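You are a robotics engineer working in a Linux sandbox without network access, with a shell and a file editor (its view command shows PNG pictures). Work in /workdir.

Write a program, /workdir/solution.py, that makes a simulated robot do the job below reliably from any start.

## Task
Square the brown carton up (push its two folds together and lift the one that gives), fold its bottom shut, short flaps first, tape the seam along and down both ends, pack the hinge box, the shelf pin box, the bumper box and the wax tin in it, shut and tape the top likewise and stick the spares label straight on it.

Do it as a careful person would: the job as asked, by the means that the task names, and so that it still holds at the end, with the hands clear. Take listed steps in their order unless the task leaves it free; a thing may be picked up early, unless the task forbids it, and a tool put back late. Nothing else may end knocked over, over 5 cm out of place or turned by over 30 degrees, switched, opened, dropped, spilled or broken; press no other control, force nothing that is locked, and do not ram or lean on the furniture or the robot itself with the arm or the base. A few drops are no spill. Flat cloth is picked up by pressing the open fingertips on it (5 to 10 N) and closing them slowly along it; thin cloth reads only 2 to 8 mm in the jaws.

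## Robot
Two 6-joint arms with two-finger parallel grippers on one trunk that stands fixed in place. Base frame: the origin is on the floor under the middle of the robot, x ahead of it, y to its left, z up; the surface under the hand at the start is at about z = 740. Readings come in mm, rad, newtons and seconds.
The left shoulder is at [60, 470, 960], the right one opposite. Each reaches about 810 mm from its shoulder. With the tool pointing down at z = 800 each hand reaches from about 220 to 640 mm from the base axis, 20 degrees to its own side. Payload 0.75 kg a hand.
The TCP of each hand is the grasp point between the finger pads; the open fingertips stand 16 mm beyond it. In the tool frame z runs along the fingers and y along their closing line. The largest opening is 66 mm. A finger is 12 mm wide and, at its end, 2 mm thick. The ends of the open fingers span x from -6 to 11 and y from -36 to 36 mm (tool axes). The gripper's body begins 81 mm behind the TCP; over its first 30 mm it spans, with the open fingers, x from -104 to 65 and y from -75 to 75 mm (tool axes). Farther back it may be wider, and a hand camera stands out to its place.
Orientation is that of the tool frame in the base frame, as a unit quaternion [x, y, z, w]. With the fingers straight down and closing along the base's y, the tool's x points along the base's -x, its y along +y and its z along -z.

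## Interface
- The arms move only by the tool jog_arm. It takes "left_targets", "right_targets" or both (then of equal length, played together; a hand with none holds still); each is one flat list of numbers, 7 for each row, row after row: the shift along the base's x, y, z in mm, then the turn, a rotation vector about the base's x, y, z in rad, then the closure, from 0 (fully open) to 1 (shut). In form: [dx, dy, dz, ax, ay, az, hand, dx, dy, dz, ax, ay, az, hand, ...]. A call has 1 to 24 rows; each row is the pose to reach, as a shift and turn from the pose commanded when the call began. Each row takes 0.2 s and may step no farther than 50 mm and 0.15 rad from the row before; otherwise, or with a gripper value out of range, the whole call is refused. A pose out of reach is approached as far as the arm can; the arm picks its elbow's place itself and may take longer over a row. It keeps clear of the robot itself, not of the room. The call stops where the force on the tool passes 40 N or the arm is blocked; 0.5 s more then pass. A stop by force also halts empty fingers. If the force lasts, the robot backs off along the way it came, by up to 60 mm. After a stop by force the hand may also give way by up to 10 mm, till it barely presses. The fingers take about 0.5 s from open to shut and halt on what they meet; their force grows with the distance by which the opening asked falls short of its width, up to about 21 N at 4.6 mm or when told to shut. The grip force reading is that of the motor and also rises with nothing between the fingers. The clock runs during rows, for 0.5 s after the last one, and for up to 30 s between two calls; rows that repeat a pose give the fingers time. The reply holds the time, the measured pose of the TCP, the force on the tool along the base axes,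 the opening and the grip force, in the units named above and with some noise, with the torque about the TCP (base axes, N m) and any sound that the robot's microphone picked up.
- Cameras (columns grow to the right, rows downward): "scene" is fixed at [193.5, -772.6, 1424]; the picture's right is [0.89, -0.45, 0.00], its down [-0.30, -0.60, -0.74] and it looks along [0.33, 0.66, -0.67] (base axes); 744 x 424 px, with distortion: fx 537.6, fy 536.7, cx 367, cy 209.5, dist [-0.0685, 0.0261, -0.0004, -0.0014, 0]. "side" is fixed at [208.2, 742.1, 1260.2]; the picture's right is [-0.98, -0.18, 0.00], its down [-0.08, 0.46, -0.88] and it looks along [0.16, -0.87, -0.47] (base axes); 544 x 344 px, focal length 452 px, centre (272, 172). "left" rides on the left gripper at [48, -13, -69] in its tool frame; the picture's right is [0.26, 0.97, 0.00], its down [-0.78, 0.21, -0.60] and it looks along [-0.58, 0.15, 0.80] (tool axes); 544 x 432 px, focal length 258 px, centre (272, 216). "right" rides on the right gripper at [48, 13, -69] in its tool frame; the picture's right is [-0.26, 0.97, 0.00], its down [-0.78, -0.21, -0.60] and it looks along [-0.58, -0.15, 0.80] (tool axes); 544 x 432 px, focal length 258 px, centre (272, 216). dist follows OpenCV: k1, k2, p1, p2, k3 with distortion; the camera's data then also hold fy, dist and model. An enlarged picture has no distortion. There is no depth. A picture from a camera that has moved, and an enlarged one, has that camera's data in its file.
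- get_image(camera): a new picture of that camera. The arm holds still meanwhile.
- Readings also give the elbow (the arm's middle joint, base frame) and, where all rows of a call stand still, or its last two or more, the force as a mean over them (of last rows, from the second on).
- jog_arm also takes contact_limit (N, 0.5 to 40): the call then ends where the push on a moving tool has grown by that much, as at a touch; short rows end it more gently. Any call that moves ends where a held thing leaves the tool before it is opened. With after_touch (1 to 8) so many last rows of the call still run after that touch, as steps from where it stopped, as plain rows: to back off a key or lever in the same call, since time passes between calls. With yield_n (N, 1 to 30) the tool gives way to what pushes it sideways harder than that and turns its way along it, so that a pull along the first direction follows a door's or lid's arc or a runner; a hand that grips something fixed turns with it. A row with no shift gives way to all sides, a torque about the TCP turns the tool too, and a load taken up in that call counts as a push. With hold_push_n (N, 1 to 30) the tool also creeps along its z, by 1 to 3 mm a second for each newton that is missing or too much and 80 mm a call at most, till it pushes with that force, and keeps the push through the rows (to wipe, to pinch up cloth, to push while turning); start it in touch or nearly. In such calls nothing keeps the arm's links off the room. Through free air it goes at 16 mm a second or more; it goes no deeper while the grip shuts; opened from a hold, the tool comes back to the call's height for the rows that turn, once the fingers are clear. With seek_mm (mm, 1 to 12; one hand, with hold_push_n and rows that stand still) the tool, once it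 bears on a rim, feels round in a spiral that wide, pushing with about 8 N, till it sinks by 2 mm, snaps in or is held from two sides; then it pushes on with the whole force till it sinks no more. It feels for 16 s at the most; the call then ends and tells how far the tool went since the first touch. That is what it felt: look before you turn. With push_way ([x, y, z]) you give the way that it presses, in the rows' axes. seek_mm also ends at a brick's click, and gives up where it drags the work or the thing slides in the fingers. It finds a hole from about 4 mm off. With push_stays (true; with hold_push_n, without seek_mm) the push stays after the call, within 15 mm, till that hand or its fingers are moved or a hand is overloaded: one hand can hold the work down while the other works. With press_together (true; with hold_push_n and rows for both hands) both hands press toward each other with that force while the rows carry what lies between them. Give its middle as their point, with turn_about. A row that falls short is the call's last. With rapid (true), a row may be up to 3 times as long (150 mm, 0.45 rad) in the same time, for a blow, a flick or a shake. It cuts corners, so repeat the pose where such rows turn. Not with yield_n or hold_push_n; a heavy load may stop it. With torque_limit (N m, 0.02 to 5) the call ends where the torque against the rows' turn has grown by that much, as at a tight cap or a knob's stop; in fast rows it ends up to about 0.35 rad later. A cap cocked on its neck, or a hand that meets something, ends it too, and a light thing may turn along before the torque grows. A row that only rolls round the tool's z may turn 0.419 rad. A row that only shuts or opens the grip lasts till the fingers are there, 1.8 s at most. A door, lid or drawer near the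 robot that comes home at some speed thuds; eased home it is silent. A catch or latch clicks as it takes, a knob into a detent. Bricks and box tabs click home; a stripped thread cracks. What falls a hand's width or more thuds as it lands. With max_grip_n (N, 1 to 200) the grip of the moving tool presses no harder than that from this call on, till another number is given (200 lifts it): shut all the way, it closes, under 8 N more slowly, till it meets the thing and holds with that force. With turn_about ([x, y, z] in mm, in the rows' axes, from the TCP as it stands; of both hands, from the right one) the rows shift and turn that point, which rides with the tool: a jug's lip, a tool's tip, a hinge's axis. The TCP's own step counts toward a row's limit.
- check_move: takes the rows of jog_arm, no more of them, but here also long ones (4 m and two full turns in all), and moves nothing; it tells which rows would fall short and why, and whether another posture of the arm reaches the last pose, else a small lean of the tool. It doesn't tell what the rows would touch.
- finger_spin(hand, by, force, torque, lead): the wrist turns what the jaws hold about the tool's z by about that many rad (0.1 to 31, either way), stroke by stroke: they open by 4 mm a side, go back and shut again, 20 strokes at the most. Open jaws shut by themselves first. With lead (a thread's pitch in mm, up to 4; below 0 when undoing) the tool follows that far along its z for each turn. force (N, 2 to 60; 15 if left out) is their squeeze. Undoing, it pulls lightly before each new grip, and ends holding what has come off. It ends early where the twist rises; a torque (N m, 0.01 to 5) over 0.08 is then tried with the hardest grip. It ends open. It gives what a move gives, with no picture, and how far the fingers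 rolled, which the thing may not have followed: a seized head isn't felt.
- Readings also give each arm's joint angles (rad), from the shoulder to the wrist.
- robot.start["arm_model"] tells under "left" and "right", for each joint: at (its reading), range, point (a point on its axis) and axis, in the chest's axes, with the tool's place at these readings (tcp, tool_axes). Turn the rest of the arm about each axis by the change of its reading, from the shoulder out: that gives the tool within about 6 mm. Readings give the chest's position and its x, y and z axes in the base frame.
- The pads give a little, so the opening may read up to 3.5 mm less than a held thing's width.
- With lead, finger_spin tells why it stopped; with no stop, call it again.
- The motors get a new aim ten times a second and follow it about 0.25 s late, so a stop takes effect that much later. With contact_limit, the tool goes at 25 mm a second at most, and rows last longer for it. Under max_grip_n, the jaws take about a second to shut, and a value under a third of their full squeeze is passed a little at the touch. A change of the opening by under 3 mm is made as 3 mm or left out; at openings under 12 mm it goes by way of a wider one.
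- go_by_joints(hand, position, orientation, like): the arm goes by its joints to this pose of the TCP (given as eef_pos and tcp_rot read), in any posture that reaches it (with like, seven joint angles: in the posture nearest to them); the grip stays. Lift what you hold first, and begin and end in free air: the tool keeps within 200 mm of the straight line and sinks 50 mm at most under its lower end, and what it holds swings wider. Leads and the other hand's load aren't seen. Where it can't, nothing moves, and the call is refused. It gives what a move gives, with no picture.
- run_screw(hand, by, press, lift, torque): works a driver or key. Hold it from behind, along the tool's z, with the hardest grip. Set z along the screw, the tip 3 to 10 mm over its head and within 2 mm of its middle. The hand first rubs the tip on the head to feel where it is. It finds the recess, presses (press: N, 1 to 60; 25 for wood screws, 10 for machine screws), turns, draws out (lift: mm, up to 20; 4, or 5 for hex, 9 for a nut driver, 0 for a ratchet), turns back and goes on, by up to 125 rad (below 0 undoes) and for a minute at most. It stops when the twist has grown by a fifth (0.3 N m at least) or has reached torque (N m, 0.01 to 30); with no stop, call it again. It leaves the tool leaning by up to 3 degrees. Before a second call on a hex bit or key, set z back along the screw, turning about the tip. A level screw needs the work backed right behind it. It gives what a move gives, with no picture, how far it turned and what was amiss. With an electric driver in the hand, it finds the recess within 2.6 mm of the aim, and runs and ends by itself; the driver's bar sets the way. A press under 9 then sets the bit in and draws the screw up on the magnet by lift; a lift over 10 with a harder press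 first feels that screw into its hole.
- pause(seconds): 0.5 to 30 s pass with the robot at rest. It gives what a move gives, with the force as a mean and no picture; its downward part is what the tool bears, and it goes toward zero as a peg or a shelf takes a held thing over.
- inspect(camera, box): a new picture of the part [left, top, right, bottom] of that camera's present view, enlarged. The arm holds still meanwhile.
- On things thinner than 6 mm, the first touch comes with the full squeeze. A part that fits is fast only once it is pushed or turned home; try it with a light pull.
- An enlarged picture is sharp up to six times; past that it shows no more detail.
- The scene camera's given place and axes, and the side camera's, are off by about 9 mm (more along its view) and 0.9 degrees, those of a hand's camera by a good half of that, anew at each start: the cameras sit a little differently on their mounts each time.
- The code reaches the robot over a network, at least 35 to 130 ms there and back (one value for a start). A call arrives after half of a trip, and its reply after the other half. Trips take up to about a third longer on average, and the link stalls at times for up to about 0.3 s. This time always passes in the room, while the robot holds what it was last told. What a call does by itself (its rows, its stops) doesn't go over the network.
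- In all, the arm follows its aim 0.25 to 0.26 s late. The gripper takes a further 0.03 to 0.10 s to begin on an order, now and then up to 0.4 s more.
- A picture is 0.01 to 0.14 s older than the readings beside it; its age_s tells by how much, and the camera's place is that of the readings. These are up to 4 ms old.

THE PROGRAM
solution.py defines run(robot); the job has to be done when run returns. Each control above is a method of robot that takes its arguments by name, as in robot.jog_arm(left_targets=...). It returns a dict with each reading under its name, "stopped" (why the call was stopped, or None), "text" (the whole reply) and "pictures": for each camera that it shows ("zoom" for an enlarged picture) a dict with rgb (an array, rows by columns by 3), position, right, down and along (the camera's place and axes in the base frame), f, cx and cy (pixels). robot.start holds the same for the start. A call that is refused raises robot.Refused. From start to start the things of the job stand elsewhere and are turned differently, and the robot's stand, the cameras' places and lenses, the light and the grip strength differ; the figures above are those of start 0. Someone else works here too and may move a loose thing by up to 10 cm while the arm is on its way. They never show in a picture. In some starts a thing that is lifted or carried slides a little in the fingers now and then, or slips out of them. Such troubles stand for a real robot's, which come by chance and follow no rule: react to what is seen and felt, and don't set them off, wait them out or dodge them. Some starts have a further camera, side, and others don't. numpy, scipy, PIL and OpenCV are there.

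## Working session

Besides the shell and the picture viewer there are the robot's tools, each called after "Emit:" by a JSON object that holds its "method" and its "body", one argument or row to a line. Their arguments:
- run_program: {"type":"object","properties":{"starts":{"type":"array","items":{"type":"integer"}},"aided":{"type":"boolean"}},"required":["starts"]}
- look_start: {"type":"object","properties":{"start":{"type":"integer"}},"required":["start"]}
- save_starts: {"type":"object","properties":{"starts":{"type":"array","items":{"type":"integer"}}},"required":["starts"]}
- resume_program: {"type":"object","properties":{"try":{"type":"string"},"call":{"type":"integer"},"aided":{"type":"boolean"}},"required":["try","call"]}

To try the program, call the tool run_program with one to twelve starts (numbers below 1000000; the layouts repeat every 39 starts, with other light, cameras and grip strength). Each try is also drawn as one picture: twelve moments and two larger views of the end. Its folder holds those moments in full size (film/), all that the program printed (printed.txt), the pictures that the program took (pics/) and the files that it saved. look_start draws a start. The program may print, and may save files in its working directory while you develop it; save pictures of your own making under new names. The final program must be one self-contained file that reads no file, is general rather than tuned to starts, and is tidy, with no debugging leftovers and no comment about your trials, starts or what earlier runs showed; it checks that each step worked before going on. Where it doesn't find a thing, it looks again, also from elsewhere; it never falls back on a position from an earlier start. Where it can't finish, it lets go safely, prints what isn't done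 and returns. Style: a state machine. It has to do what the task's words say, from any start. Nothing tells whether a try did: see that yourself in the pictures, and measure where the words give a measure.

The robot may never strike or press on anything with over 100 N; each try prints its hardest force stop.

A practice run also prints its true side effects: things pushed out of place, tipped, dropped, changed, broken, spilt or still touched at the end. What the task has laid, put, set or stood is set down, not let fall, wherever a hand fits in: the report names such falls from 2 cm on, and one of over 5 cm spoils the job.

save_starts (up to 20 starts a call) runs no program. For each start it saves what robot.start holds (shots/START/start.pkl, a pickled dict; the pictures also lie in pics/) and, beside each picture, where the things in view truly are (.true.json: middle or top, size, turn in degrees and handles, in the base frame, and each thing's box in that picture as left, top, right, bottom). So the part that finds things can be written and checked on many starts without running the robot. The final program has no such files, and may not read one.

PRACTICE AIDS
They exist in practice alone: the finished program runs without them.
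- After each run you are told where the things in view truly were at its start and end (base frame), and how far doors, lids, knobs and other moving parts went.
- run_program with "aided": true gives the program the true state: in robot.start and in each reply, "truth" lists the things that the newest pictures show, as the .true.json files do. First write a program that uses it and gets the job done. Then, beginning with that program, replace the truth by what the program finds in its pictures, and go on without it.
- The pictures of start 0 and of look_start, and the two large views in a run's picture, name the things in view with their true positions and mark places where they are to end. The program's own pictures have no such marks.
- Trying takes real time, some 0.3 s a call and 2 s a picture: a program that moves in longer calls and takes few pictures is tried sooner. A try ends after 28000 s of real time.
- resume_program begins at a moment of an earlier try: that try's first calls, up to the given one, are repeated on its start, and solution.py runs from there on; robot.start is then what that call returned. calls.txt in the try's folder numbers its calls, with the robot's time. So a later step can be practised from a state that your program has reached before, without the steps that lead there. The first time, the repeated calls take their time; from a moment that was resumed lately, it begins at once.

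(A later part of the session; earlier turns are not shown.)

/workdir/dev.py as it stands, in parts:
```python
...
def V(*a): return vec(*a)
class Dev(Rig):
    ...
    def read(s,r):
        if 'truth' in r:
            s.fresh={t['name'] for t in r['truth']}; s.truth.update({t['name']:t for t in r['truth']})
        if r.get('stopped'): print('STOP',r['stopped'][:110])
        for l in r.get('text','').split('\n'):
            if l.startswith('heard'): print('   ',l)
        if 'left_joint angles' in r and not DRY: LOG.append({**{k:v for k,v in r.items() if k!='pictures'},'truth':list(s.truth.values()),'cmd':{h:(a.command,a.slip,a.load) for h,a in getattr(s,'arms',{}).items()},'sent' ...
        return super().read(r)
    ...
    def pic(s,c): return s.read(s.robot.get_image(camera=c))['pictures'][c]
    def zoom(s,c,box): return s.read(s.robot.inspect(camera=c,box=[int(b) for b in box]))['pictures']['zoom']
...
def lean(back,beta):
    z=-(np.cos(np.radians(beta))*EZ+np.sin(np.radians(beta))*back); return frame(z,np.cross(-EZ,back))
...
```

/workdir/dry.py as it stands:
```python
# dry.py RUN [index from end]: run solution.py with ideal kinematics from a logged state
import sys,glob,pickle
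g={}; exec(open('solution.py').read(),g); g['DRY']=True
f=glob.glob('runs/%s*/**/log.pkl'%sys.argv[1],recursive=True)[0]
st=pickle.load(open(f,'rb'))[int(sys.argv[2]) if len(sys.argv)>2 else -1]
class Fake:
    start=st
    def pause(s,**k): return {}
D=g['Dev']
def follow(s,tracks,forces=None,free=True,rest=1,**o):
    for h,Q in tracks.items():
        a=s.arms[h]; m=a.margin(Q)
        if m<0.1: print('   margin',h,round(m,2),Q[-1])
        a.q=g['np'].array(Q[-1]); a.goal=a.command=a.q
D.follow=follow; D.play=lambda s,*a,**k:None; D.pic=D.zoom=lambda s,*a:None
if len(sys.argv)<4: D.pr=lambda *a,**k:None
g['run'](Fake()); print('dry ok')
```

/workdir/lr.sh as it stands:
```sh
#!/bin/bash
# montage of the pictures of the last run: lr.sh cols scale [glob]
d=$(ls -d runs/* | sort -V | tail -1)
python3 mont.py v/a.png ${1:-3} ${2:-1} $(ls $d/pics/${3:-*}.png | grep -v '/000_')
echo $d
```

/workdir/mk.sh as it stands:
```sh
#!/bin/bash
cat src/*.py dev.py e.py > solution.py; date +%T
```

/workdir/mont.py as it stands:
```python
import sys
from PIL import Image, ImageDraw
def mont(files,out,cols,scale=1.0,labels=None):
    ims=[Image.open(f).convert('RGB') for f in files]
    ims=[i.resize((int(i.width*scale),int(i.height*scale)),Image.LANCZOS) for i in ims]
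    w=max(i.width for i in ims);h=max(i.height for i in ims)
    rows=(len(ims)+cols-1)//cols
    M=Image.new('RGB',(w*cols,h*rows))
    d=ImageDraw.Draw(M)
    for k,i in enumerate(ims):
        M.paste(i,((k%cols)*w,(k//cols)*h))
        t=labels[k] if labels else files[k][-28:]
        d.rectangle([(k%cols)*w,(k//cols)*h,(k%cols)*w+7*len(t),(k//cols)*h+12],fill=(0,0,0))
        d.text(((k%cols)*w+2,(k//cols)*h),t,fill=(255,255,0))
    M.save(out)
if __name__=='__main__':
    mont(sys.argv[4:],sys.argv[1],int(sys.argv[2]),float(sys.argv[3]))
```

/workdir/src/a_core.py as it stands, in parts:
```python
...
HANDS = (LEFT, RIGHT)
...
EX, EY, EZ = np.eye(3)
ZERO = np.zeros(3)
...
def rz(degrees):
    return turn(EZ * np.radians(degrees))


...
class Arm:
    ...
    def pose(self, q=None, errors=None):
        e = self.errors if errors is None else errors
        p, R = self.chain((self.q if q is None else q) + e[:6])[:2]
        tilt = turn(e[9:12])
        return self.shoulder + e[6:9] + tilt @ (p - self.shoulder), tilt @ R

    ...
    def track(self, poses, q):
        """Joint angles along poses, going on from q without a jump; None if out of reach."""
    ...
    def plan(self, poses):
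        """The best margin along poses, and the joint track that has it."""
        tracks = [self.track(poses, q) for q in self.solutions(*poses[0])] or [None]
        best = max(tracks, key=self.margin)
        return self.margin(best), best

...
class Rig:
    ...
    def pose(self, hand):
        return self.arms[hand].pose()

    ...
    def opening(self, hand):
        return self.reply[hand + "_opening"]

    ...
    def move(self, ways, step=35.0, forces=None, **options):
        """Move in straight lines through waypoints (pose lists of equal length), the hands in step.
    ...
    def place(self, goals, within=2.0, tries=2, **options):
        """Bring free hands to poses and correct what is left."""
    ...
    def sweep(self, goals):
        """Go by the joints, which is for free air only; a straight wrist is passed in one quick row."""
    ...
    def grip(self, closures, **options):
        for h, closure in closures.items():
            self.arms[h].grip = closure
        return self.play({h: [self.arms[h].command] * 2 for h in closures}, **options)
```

View /workdir/v/a.png

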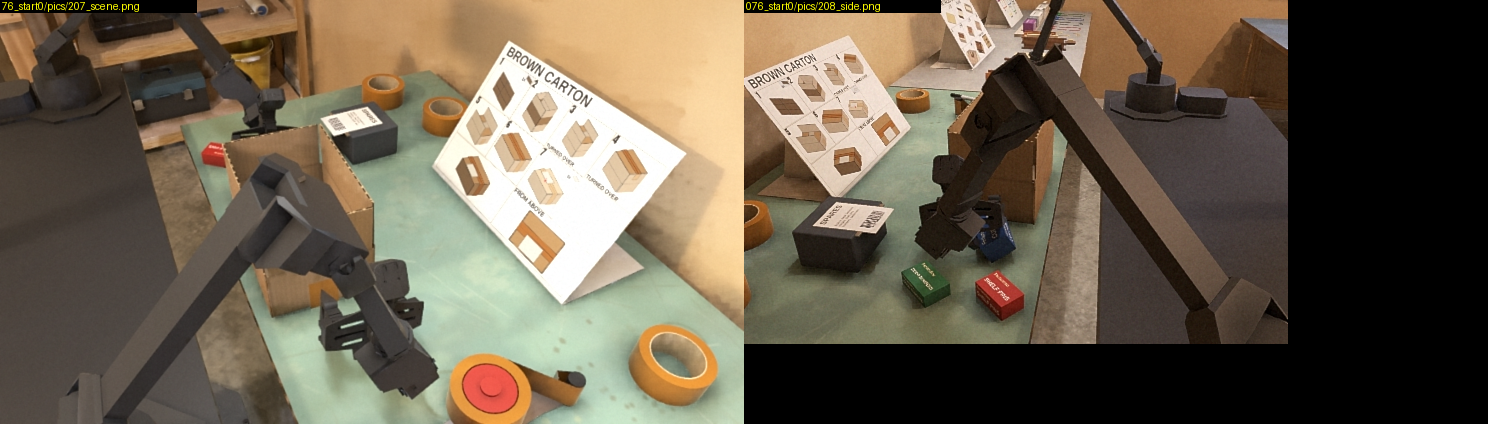

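```bash
cd /workdir; cat lay.py lay2.py ana.py; ls shots/1 shots/1/pics; tail -3 runs/076_start0/calls.txt | cut -c1-150
```

```text
import json,glob,numpy as np,cv2,pickle
def things(s):
    T={}
    for f in glob.glob(f'shots/{s}/pics/*.true.json'):
        for t in json.load(open(f))['things']:
            T.setdefault((t['name'],tuple(t.get('centre',[0]))),t)
    return list(T.values())
if __name__=='__main__':
    S=.2; W,H=270,150
    M=np.full((H*7,W*6,3),255,np.uint8)
    for s in range(39):
        im=np.full((H,W,3),255,np.uint8)
        def px(x,y): return (int((520-y)*S),int((880-x)*S))
        def rect(c,l,w,yaw,col):
            a=np.radians(yaw);u=np.array([np.cos(a),np.sin(a)]);v=np.array([-u[1],u[0]])
            cv2.polylines(im,[np.array([px(*(np.array(c[:2])+i*l/2*u+j*w/2*v)) for i,j in((1,1),(1,-1),(-1,-1),(-1,1))])],True,col,1)
        cv2.line(im,px(130,0),px(880,0),(220,220,220)); cv2.line(im,px(400,520),px(400,-830),(220,220,220))
        for y in (470,-470): cv2.circle(im,px(60,y),int(600*S),(255,220,200))
        for t in things(s):
            n=t['name']
            if n=='brown carton':
                a=np.radians(t['yaw']); rect(np.array(t['centre'][:2])+85*np.array([np.cos(a),np.sin(a)]),410,274,t['yaw'],(30,100,160))
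            elif 'size' in t and 'centre' in t and not n.startswith('brown'):
                col={'hinge box':(255,0,0),'shelf pin box':(0,0,255),'bumper box':(0,160,0),'wax tin':(0,200,220),'red tape gun':(160,0,160),'spares label':(0,0,0)}.get(n,(150,150,150))
                rect(t['centre'],*t['size'][:2],t['yaw'],col)
        cv2.putText(im,str(s),(3,12),0,.45,(0,0,0)); cv2.rectangle(im,(0,0),(W-1,H-1),(0,0,0))
        M[s//6*H:s//6*H+H,s%6*W:s%6*W+W]=im
    cv2.imwrite('v/a.png',M)
import sys,glob
from ana import *
from lay import things
S=.27; X0,X1,Y0,Y1=150,900,-800,500
def top(s):
    fs=[glob.glob(f'shots/{s}/pics/*{n}.json') for n in ('scene','side')]
    Yg,Xg=np.meshgrid(np.arange(Y1,Y0,-1/S),np.arange(X1,X0,-1/S))
    out=None
    for f in fs:
        if not f: continue
        c=load(f[0]); u=projd(c,np.stack([Xg.ravel(),Yg.ravel(),np.full(Xg.size,742)],1)).astype(np.float32)
        im=cv2.remap(cv2.GaussianBlur(c['rgb'],(0,0),.8),u[:,0].reshape(Xg.shape)-.5,u[:,1].reshape(Xg.shape)-.5,cv2.INTER_LINEAR)
        out=im if out is None else np.where((out.max(2)<70)[...,None]&(im.max(2)>0)[...,None],im,out)
    im=np.ascontiguousarray(out[:,:,::-1])
    def px(x,y): return (int((Y1-y)*S),int((X1-x)*S))
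    def rect(c,l,w,yaw,col):
        a=np.radians(yaw);u=np.array([np.cos(a),np.sin(a)]);v=np.array([-u[1],u[0]])
        cv2.polylines(im,[np.array([px(*(np.array(c[:2])+i*l/2*u+j*w/2*v)) for i,j in((1,1),(1,-1),(-1,-1),(-1,1))])],True,col,1)
    for t in things(s):
        n=t['name']
        if n=='brown carton':
            a=np.radians(t['yaw']); rect(np.array(t['centre'][:2])+85*np.array([np.cos(a),np.sin(a)]),410,274,t['yaw'],(0,0,0))
        elif 'size' in t and 'centre' in t and not n.startswith('brown'): rect(t['centre'],*t['size'][:2],t['yaw'],(255,0,255))
    cv2.circle(im,px(385,-90),int(165*S),(255,255,255)); cv2.line(im,px(150,0),px(900,0),(255,255,255))
    cv2.putText(im,str(s),(3,14),0,.55,(0,255,255),2); return im
a,b=int(sys.argv[1]),int(sys.argv[2])
I=[top(s) for s in range(a,b)]
while len(I)%5: I.append(I[0]*0)
cv2.imwrite('v/a.png',np.vstack([np.hstack(I[i:i+5]) for i in range(0,len(I),5)]))
import json,numpy as np,cv2
from lib0 import *
def load(f):
    f=f.replace('.png','').replace('.json','')
    c=json.load(open(f+'.json'))
    for k in ['position','right','down','along']: c[k]=np.array(c[k],float)
    c['rgb']=cv2.imread(f+'.png')[:,:,::-1].copy(); return c
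def projd(c,P):
    d=np.atleast_2d(P)-c['position']; x=d@c['right'];y=d@c['down'];z=d@c['along']
    x=x/z;y=y/z
    if 'dist' in c:
        k1,k2,p1,p2,k3=c['dist']; r2=x*x+y*y; s=1+k1*r2+k2*r2*r2+k3*r2**3
        x,y=x*s+2*p1*x*y+p2*(r2+2*x*x),y*s+p1*(r2+2*y*y)+2*p2*x*y
    u=np.stack([c['cx']+c['f']*x,c['cy']+c.get('fy',c['f'])*y],-1); u[z<=1]=-1e4
    return u
def ortho(c,z,x0,x1,y0,y1,s=2.0,grid=20):
    """image: columns = +x, rows = -y"""
    X,Y=np.meshgrid(np.arange(x0,x1,1/s),np.arange(y1,y0,-1/s))
    u=projd(c,np.stack([X.ravel(),Y.ravel(),np.full(X.size,z)],1)).astype(np.float32)
    im=cv2.remap(c['rgb'],u[:,0].reshape(X.shape)-0.5,u[:,1].reshape(X.shape)-0.5,cv2.INTER_LINEAR)
    if grid:
        for x in range(int(np.ceil(x0/grid)*grid),x1,grid):
            for y in range(int(np.ceil(y0/grid)*grid),y1,grid):
                cv2.circle(im,(int((x-x0)*s),int((y1-y)*s)),1,(0,0,255),-1)
            if x%(2*grid)==0: cv2.putText(im,str(x),(int((x-x0)*s)-12,10),0,0.35,(255,255,0),1)
        for y in range(int(np.ceil(y0/grid)*grid),y1,grid):
            if y%(2*grid)==0: cv2.putText(im,str(y),(0,int((y1-y)*s)+4),0,0.35,(255,255,0),1)
    return im
def save(im,f='v/a.png'): cv2.imwrite(f,np.ascontiguousarray(im[:,:,::-1]))
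shots/1:
pics
start.pkl

shots/1/pics:
000_left.json
000_left.png
000_left.true.json
000_right.json
000_right.png
000_right.true.json
000_scene.json
000_scene.png
000_scene.true.json
000_side.json
000_side.png
000_side.true.json
160 304.6 s get_image
161 304.7 s get_image
162 306.3 s jog_arm
```

```bash
cd /workdir && python3 lay2.py 0 20 && cp v/a.png v/b.png && python3 lay2.py 20 39
```

```text
(no output)
```

View /workdir/v/b.png

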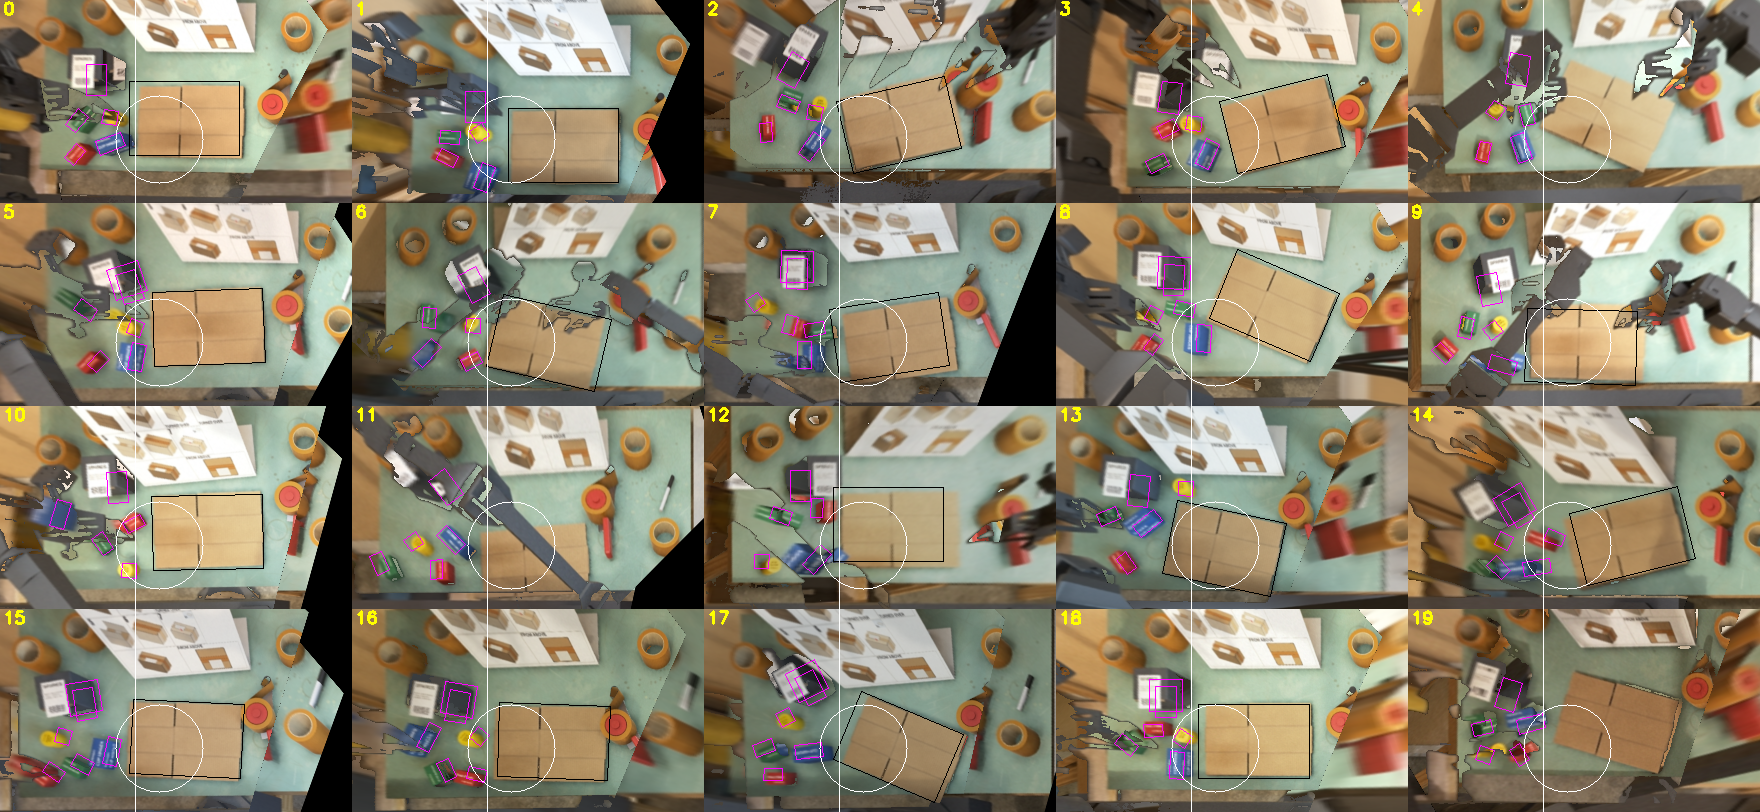

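View /workdir/v/a.png

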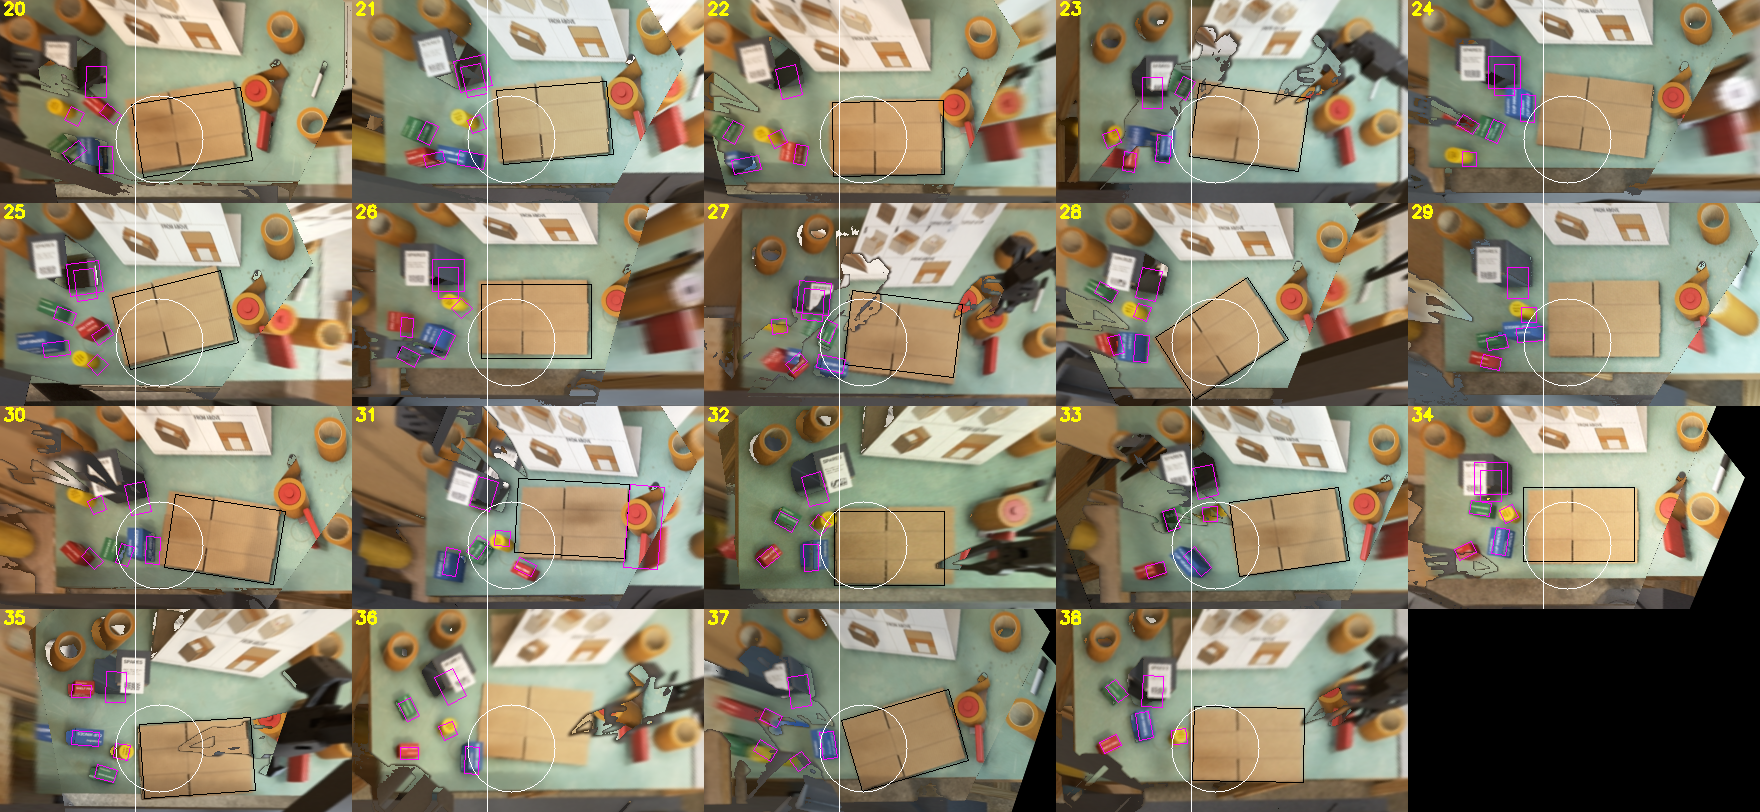

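```bash
cd /workdir
cat > e.py <<'EOF'
def run(robot):
    b=Dev(robot,(0,0)); A=b.arms[L]
    t=b.truth.get('spares label'); print(t)
    E=V(548,142,815)
    def at(p,beta,az=180,flip=1):
        back=rz(az)@EX; R=lean(back,beta)@rz(90*flip); return p,R
    for f in (1,-1): print(f,A.plan([at(E+V(-60,0,30),70,180,f),at(E,70,180,f),at(E+V(-60,0,150),70,180,f),at(V(400,0,1000),70,135,f),at(V(310,-60,935),70,90,f)]))
    f=1
    m,Q=A.plan([at(E+V(-60,0,130),70,180,f),at(E,70,180,f),at(V(400,0,1000),70,135,f),at(V(310,-60,935),70,90,f)])
    b.move({L:[(b.pose(L)[0]+V(0,100,50),b.pose(L)[1])]})
    b.sweep({L:Q[0]}); b.place({L:at(E+V(-50,0,40),70,180,f)})
    b.pic(L); b.pic('scene'); b.zoom('scene',[290,80,420,180]); b.zoom('side',[30,180,180,290])
    print(b.truth.get('spares label'))
EOF
./mk.sh; python3 dry.py 067
```

```text
09:33:36
{'name': 'spares label', 'centre': [605.0, 142.0, 815.0], 'size': [76.0, 114.0, 0.0], 'yaw': -90.0, 'tilt': 0, 'foot_top_z': [814.0, 816.0]}
1 (np.float64(0.190592792505572), array([[ 0.9,  0.7,  1.9, -1.9,  0.9,  0.9],
       [ 0.8,  0.8,  1.7, -1.9,  0.8,  0.9],
       [ 0.9,  0.4,  1.9, -1.6,  0.8,  0.5],
       [ 1. ,  0.3,  1.9, -2.3,  0.3,  0.8],
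       [ 0.9,  0.5,  1.8, -1.1, -0.7, -0.8]]))
-1 (np.float64(0.24320075387732096), array([[ 0.9,  0.7,  1.9,  1.3, -1. ,  0.9],
       [ 0.8,  0.8,  1.7,  1.2, -0.9,  0.9],
       [ 0.9,  0.4,  1.9,  1.5, -0.9,  0.5],
       [ 1. ,  0.3,  1.9,  0.9, -0.3,  0.8],
       [ 0.9,  0.5,  1.8,  2. ,  0.6, -0.8]]))
{'name': 'spares label', 'centre': [605.0, 142.0, 815.0], 'size': [76.0, 114.0, 0.0], 'yaw': -90.0, 'tilt': 0, 'foot_top_z': [814.0, 816.0]}
dry ok
```

Emit:
{"method": "resume_program", "body": {
  "try": "067_start0",
  "call": 141,
  "aided": true
}}

```text
start 0: the program ran to its end; ended at 269 s after 7 calls; force stops 0; side effects: none; picture: runs/077_start0/film.png
truly, at the start (base frame, mm): brown carton middle [460.0, -98.0, 742.0], turned -90.0 degrees; hinge box middle [367.0, 90.0, 760.0], turned -70.0 degrees; brown carton inside top [415.0, -98.0, 828.0], turned -90.0 degrees; shelf pin box middle [328.0, 222.0, 755.0], turned 138.0 degrees; bumper box middle [453.0, 215.0, 752.0], turned 140.0 degrees; wax tin middle [465.0, 92.0, 757.0], turned -99.0 degrees; spares label middle [605.0, 142.0, 815.0], turned -90.0 degrees; brown carton back bottom flap middle [366.0, -268.0, 752.0], turned to 0.0 degrees (shut 90.0, open 0.0); brown carton front bottom flap middle [366.0, -98.0, 742.0], turned to 0.0 degrees (shut 90.0, open 0.0); brown carton back wall middle [460.0, -268.0, 752.0], turned to 178.0 degrees (shut 90.0, open 0.0); brown carton left bottom flap middle [370.0, -63.0, 749.0], turned to 0.0 degrees (shut 90.0, open 0.0); brown carton right bottom flap middle [370.0, -303.0, 745.0], turned to -0.0 degrees (shut 90.0, open 0.0); brown carton left wall middle [460.0, -63.0, 749.0], turned to 2.0 degrees (shut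 90.0, open 0.0); brown carton right wall middle [460.0, -303.0, 745.0], turned to 2.0 degrees (shut 90.0, open 0.0); brown carton back top flap middle [554.0, -268.0, 752.0], turned to 0.0 degrees (shut 90.0, open 0.0); brown carton front top flap middle [554.0, -98.0, 742.0], turned to 0.0 degrees (shut 90.0, open 0.0)
truly, at the end (base frame, mm): brown carton middle [266.0, -114.0, 876.0], turned -90.0 degrees; hinge box middle [356.0, 86.0, 760.0], turned -80.0 degrees; brown carton inside top [353.0, -114.0, 921.0], turned -90.0 degrees; shelf pin box middle [328.0, 222.0, 755.0], turned 138.0 degrees; bumper box middle [453.0, 215.0, 752.0], turned 140.0 degrees; wax tin middle [465.0, 92.0, 757.0], turned -99.0 degrees; spares label middle [605.0, 142.0, 815.0], turned -90.0 degrees; label feeder middle [631.0, 142.0, 777.0], turned -90.0 degrees; red tape gun middle [478.0, -529.0, 769.0], turned 9.0 degrees; brown carton left wall middle [353.0, 11.0, 876.0], turned to 91.9 degrees (shut 90.0, open 0.0); brown carton left top flap middle [353.0, 11.0, 786.0], turned to -0.1 degrees (shut 90.0, open 0.0); packing tape roll middle [460.0, -693.0, 764.0], turned 90.0 degrees; brown carton left bottom flap middle [354.0, -32.0, 922.0], turned to 91.7 degrees (shut 90.0, open 0.0); brown carton back wall middle [440.0, -108.0, 876.0], turned to 88.1 degrees (shut 90.0, open 0.0); brown carton back top flap middle [440.0, -108.0, 783.0], turned to 0.2 degrees (shut 90.0, open 0.0); brown carton back bottom flap middle [397.0, -108.0, 927.0], turned to 90.3 degrees (shut 90.0, open 0.0)
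truly, parts that move: brown carton back bottom flap turns from 90 (shut) to 0 (open) degrees: 0 at the start, 0 to 90.3 on the way, 90.3 at the end; brown carton front bottom flap turns from 90 (shut) to 0 (open) degrees: 0 at the start, 0 to 90.4 on the way, 90.4 at the end; brown carton back wall turns from 90 (shut) to 0 (open) degrees: 178 at the start, 88.1 to 178 on the way, 88.1 at the end; brown carton left bottom flap turns from 90 (shut) to 0 (open) degrees: 0 at the start, 0 to 91.7 on the way, 91.7 at the end; brown carton right bottom flap turns from 90 (shut) to 0 (open) degrees: -0 at the start, -0 to 96.8 on the way, 96.8 at the end; brown carton left wall turns from 90 (shut) to 0 (open) degrees: 2 at the start, 2 to 91.9 on the way, 91.9 at the end; brown carton right wall turns from 90 (shut) to 0 (open) degrees: 2 at the start, 2 to 2 on the way, 2 at the end; brown carton back top flap turns from 90 (shut) to 0 (open) degrees: 0 at the start, 0 to 0.2 on the way, 0.2 at the end
{'name': 'spares label', 'centre': [605.0, 142.0, 815.0], 'size': [76.0, 114.0, 0.0], 'yaw': -90.0, 'tilt': 0, 'foot_top_z': [814.0, 816.0]}
1 (np.float64(0.190592792505572), array([[ 0.9,  0.7,  1.9, -1.9,  0.9,  0.9],
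       [ 0.8,  0.8,  1.7, -1.9,  0.8,  0.9],
       [ 0.9,  0.4,  1.9, -1.6,  0.8,  0.5],
       [ 1. ,  0.3,  1.9, -2.3,  0.3,  0.8],
       [ 0.9,  0.5,  1.8, -1.1, -0.7, -0.8]]))
-1 (np.float64(0.24320075387732096), array([[ 0.9,  0.7,  1.9,  1.3, -1. ,  0.9],
       [ 0.8,  0.8,  1.7,  1.2, -0.9,  0.9],
       [ 0.9,  0.4,  1.9,  1.5, -0.9,  0.5],
       [ 1. ,  0.3,  1.9,  0.9, -0.3,  0.8],
       [ 0.9,  0.5,  1.8,  2. ,  0.6, -0.8]]))
{'name': 'spares label', 'centre': [605.0, 142.0, 815.0], 'size': [76.0, 114.0, 0.0], 'yaw': -90.0, 'tilt': 0, 'foot_top_z': [814.0, 816.0]}
```

```bash
cd /workdir && ./lr.sh 2 1
```

```text
runs/077_start0
```

View /workdir/v/a.png

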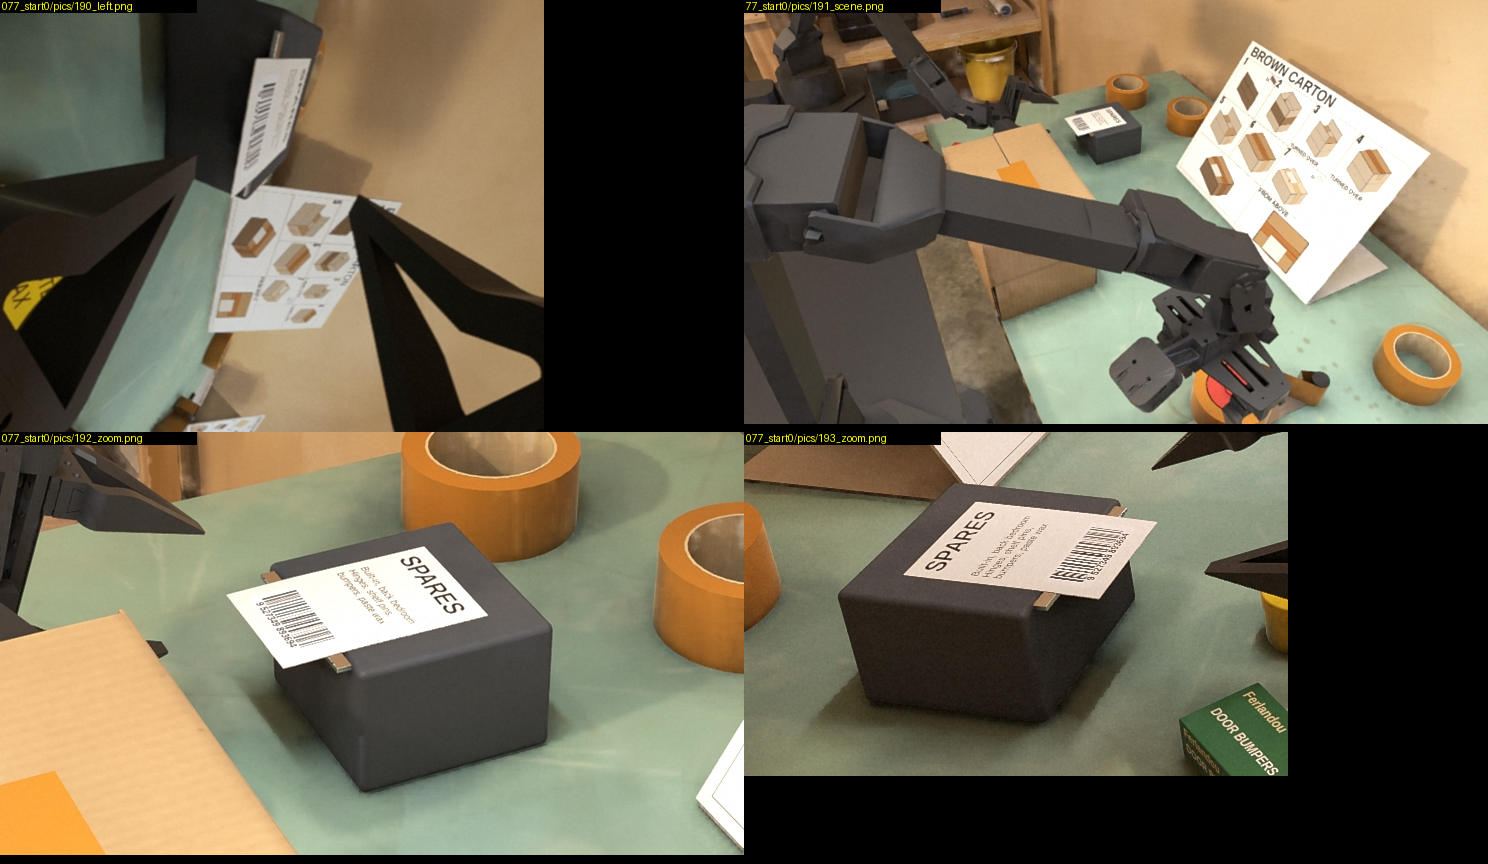

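```bash
cd /workdir && tail -8 runs/077_start0/calls.txt | cut -c1-60; cat > e.py <<'EOF'
def run(robot):
    b=Dev(robot,(0,0)); A=b.arms[L]
    E=V(548,142,815)
    def at(p,beta,az=180,flip=1):
        back=rz(az)@EX; R=lean(back,beta)@rz(90*flip); return p-R@V(2,0,16),R
    def pr(t): b.pr(t,[L],[b.opening(L),b.truth.get('spares label')])
    A.grip=.55
    b.place({L:at(E+V(-25,0,6),72)}); b.place({L:at(E+V(13,0,-1),72)},within=1.5); pr('in')
    b.grip({L:1}); pr('grip'); b.zoom('side',[30,150,220,290])
    b.move({L:[at(E+V(0,0,25),72)]},step=6); pr('up'); b.zoom('side',[30,150,220,290])
    b.move({L:[at(E+V(-20,0,70),72)]},step=10); pr('up'); 
    b.move({L:[at(E+V(-50,0,170),72)]},step=20); pr('up'); b.pic('side'); b.pic(L)
EOF
./mk.sh; python3 dry.py 077
```

```text
141 261.5 s jog_arm
142 263.1 s jog_arm
143 267.5 s jog_arm
144 268.8 s jog_arm
145 268.9 s get_image
146 269.0 s get_image
147 269.1 s inspect
148 269.1 s inspect
09:34:45
dry ok
```

Emit:
{"method": "resume_program", "body": {
  "try": "077_start0",
  "call": 144,
  "aided": true
}}

```text
start 0: the program ran to its end; ended at 282 s after 14 calls; force stops 0; side effects: spares label is still touched; picture: runs/078_start0/film.png
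truly, at the start (base frame, mm): brown carton middle [460.0, -98.0, 742.0], turned -90.0 degrees; hinge box middle [367.0, 90.0, 760.0], turned -70.0 degrees; brown carton inside top [415.0, -98.0, 828.0], turned -90.0 degrees; shelf pin box middle [328.0, 222.0, 755.0], turned 138.0 degrees; bumper box middle [453.0, 215.0, 752.0], turned 140.0 degrees; wax tin middle [465.0, 92.0, 757.0], turned -99.0 degrees; spares label middle [605.0, 142.0, 815.0], turned -90.0 degrees; brown carton back bottom flap middle [366.0, -268.0, 752.0], turned to 0.0 degrees (shut 90.0, open 0.0); brown carton front bottom flap middle [366.0, -98.0, 742.0], turned to 0.0 degrees (shut 90.0, open 0.0); brown carton back wall middle [460.0, -268.0, 752.0], turned to 178.0 degrees (shut 90.0, open 0.0); brown carton left bottom flap middle [370.0, -63.0, 749.0], turned to 0.0 degrees (shut 90.0, open 0.0); brown carton right bottom flap middle [370.0, -303.0, 745.0], turned to -0.0 degrees (shut 90.0, open 0.0); brown carton left wall middle [460.0, -63.0, 749.0], turned to 2.0 degrees (shut 90.0, open 0.0); brown carton right wall middle [460.0, -303.0, 745.0], turned to 2.0 degrees (shut 90.0, open 0.0); brown carton back top flap middle [554.0, -268.0, 752.0], turned to 0.0 degrees (shut 90.0, open 0.0); brown carton front top flap middle [554.0, -98.0, 742.0], turned to 0.0 degrees (shut 90.0, open 0.0)
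truly, at the end (base frame, mm): brown carton middle [266.0, -114.0, 876.0], turned -90.0 degrees; hinge box middle [356.0, 86.0, 760.0], turned -80.0 degrees; brown carton inside top [353.0, -114.0, 921.0], turned -90.0 degrees; shelf pin box middle [328.0, 222.0, 755.0], turned 138.0 degrees; bumper box middle [453.0, 215.0, 752.0], turned 140.0 degrees; wax tin middle [465.0, 92.0, 757.0], turned -99.0 degrees; spares label middle [533.0, 142.0, 960.0], turned -90.0 degrees; red tape gun middle [478.0, -529.0, 769.0], turned 9.0 degrees; packing tape roll middle [460.0, -693.0, 764.0], turned 90.0 degrees; brown carton left wall middle [353.0, 11.0, 876.0], turned to 91.9 degrees (shut 90.0, open 0.0); brown carton left bottom flap middle [354.0, -32.0, 922.0], turned to 91.7 degrees (shut 90.0, open 0.0); label feeder middle [631.0, 142.0, 777.0], turned -90.0 degrees; brown carton back bottom flap middle [397.0, -108.0, 927.0], turned to 90.3 degrees (shut 90.0, open 0.0); brown carton left top flap middle [353.0, 11.0, 786.0], turned to -0.1 degrees (shut 90.0, open 0.0); brown carton back wall middle [440.0, -108.0, 876.0], turned to 88.1 degrees (shut 90.0, open 0.0); brown carton front bottom flap middle [309.0, -114.0, 927.0], turned to 90.4 degrees (shut 90.0, open 0.0)
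truly, parts that move: brown carton back bottom flap turns from 90 (shut) to 0 (open) degrees: 0 at the start, 0 to 90.3 on the way, 90.3 at the end; brown carton front bottom flap turns from 90 (shut) to 0 (open) degrees: 0 at the start, 0 to 90.4 on the way, 90.4 at the end; brown carton back wall turns from 90 (shut) to 0 (open) degrees: 178 at the start, 88.1 to 178 on the way, 88.1 at the end; brown carton left bottom flap turns from 90 (shut) to 0 (open) degrees: 0 at the start, 0 to 91.7 on the way, 91.7 at the end; brown carton right bottom flap turns from 90 (shut) to 0 (open) degrees: -0 at the start, -0 to 96.8 on the way, 96.8 at the end; brown carton left wall turns from 90 (shut) to 0 (open) degrees: 2 at the start, 2 to 91.9 on the way, 91.9 at the end; brown carton right wall turns from 90 (shut) to 0 (open) degrees: 2 at the start, 2 to 2 on the way, 2 at the end; brown carton back top flap turns from 90 (shut) to 0 (open) degrees: 0 at the start, 0 to 0.2 on the way, 0.2 at the end
in l[546, 140, 818] F[2, -3, -2] C[266, -114, 876] y-90 t90 lBf=92 lw=92 [29.6, {'name': 'spares label', 'centre': [605.0, 142.0, 815.0], 'size': [76.0, 114.0, 0.0], 'yaw': -90.0, 'tilt': 0, 'foot_top_z': [814.0, 816.0]}]
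grip l[547, 140, 824] F[-4, 0, 5] C[266, -114, 876] y-90 t90 lBf=92 lw=92 [1.1, {'name': 'spares label', 'centre': [605.0, 142.0, 819.0], 'size': [76.0, 114.0, 0.0], 'yaw': -90.0, 'tilt': 0, 'foot_top_z': [815.0, 822.0]}]
up l[533, 142, 841] F[3, -4, -5] C[266, -114, 876] y-90 t90 bBf=90 lBf=92 lw=92 [0.2, {'name': 'spares label', 'centre': [590.0, 144.0, 828.0], 'size': [76.0, 114.0, 0.0], 'yaw': -90.0, 'tilt': 13, 'foot_top_z': [815.0, 840.0]}]
up l[513, 139, 890] F[5, -4, -4] C[266, -114, 876] y-90 t90 bBf=90 lBf=92 lw=92 [0.2, {'name': 'spares label', 'centre': [564.0, 141.0, 861.0], 'size': [76.0, 114.0, 0.0], 'yaw': -90.0, 'tilt': 33, 'foot_top_z': [833.0, 889.0]}]
up l[483, 140, 991] F[2, -1, -4] C[266, -114, 876] y-90 t90 bBf=90 fBf=90 lBf=92 lw=92 [0.2, {'name': 'spares label', 'centre': [533.0, 142.0, 961.0], 'size': [76.0, 114.0, 0.0], 'yaw': -90.0, 'tilt': 34, 'foot_top_z': [932.0, 990.0]}]
```

```bash
cd /workdir && ./lr.sh 2 1
```

```text
runs/078_start0
```

View /workdir/v/a.png

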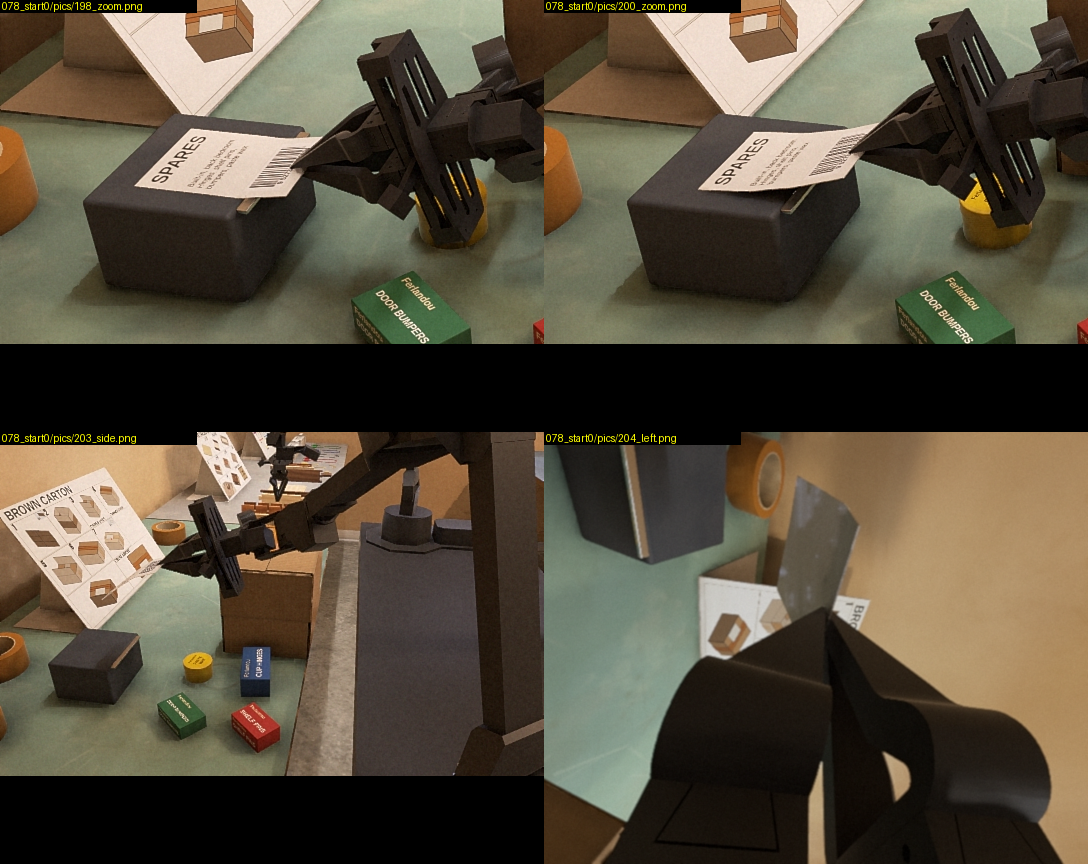

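```bash
cd /workdir && tail -4 runs/078_start0/calls.txt | cut -c1-60; cat > e.py <<'EOF'
def run(robot):
    b=Dev(robot,(1,0)); A=b.arms[L]
    c=V(353,-111,928.5); T=c+V(-43,0,0)
    def at(p,beta,az=90,flip=1):
        back=rz(az)@EX; R=lean(back,beta)@rz(90*flip); return p-R@V(2,0,16),R
    def pr(t):
        l=b.truth.get('spares label'); b.pr(t,HANDS,[b.opening(L),l['centre'],l['yaw'],l['tilt'],l['foot_top_z']])
    def arc(a): t=np.radians(a); return at(T+V(0,-57+101*np.cos(t),101*np.sin(t)+3),70)
    m,Q=A.plan([arc(36),arc(0)]); print(m,Q)
    RR=lean(-EY,30)
    tip=lambda x,y,z:(T+V(x,y,z)-RR@V(10,0,16),RR)
    b.arms[Rt].grip=.5
    b.sweep({Rt:b.arms[Rt].plan([tip(0,-130,80)])[1][0]})
    b.move({L:[at(V(420,50,1040),75,135),(arc(36)[0]+V(0,0,25),arc(36)[1])]}); b.place({L:(arc(36)[0]+V(0,0,15),arc(36)[1])}); pr('above')
    b.move({L:[arc(36),arc(25)]},step=6); pr(25)
    b.move({L:[arc(12),arc(0)]},step=6); pr(0); b.zoom('scene',[180,100,400,240])
    b.place({Rt:tip(0,-40,15)})
    b.move({Rt:[tip(0,-40,0),tip(0,-35,0)]},step=5,forces={Rt:[ZERO,V(0,0,-3),V(0,0,-6)]}); pr('press')
    b.move({Rt:[tip(0,5,0)]},step=8,forces={Rt:V(0,0,-6)}); pr('wipe')
    b.grip({L:.8}); pr('open'); b.zoom('scene',[180,100,400,240])
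    p,R=arc(0); b.move({L:[(p+V(0,30,3),R)]},step=6); pr('out'); b.zoom('scene',[180,100,400,240])
    b.move({L:[(p+V(0,120,80),R)]}); pr('away')
    b.move({Rt:[tip(0,52,0)]},step=8,forces={Rt:V(0,0,-6)}); pr('wipe')
    b.move({Rt:[tip(0,52,30),tip(0,-200,100)]}); pr('end'); b.zoom('scene',[180,100,400,240]); b.pic('side')
EOF
./mk.sh; python3 dry.py 078
```

```text
155 279.7 s jog_arm
156 281.7 s jog_arm
157 281.7 s get_image
158 281.8 s get_image
09:36:14
0.4978900842140931 [[ 0.9  0.4  1.7 -1.3 -0.6 -0.5]
 [ 0.9  0.5  1.8 -1.1 -0.7 -0.8]]Traceback (most recent call last):
  File "/workdir/dry.py", line 17, in <module>
    g['run'](Fake()); print('dry ok')
    ~~~~~~~~^^^^^^^^
  File "<string>", line 395, in run
  File "<string>", line 275, in move
Failure: the left arm cannot reach [ 308.  -71. 1021.]
```

```bash
cd /workdir && python3 - <<'EOF'
s=open('e.py').read()
s=s.replace("b.move({L:[at(V(420,50,1040),75,135),(arc(36)[0]+V(0,0,25),arc(36)[1])]});","b.move({L:[(V(450,100,1060),b.pose(L)[1])]}); b.sweep({L:A.track([(arc(36)[0]+V(0,0,70),arc(36)[1])],Q[0])[0]});")
open('e.py','w').write(s)
EOF
./mk.sh; python3 dry.py 078
```

```text
09:36:21
0.4978900842140931 [[ 0.9  0.4  1.7 -1.3 -0.6 -0.5]
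 [ 0.9  0.5  1.8 -1.1 -0.7 -0.8]]
dry ok
```

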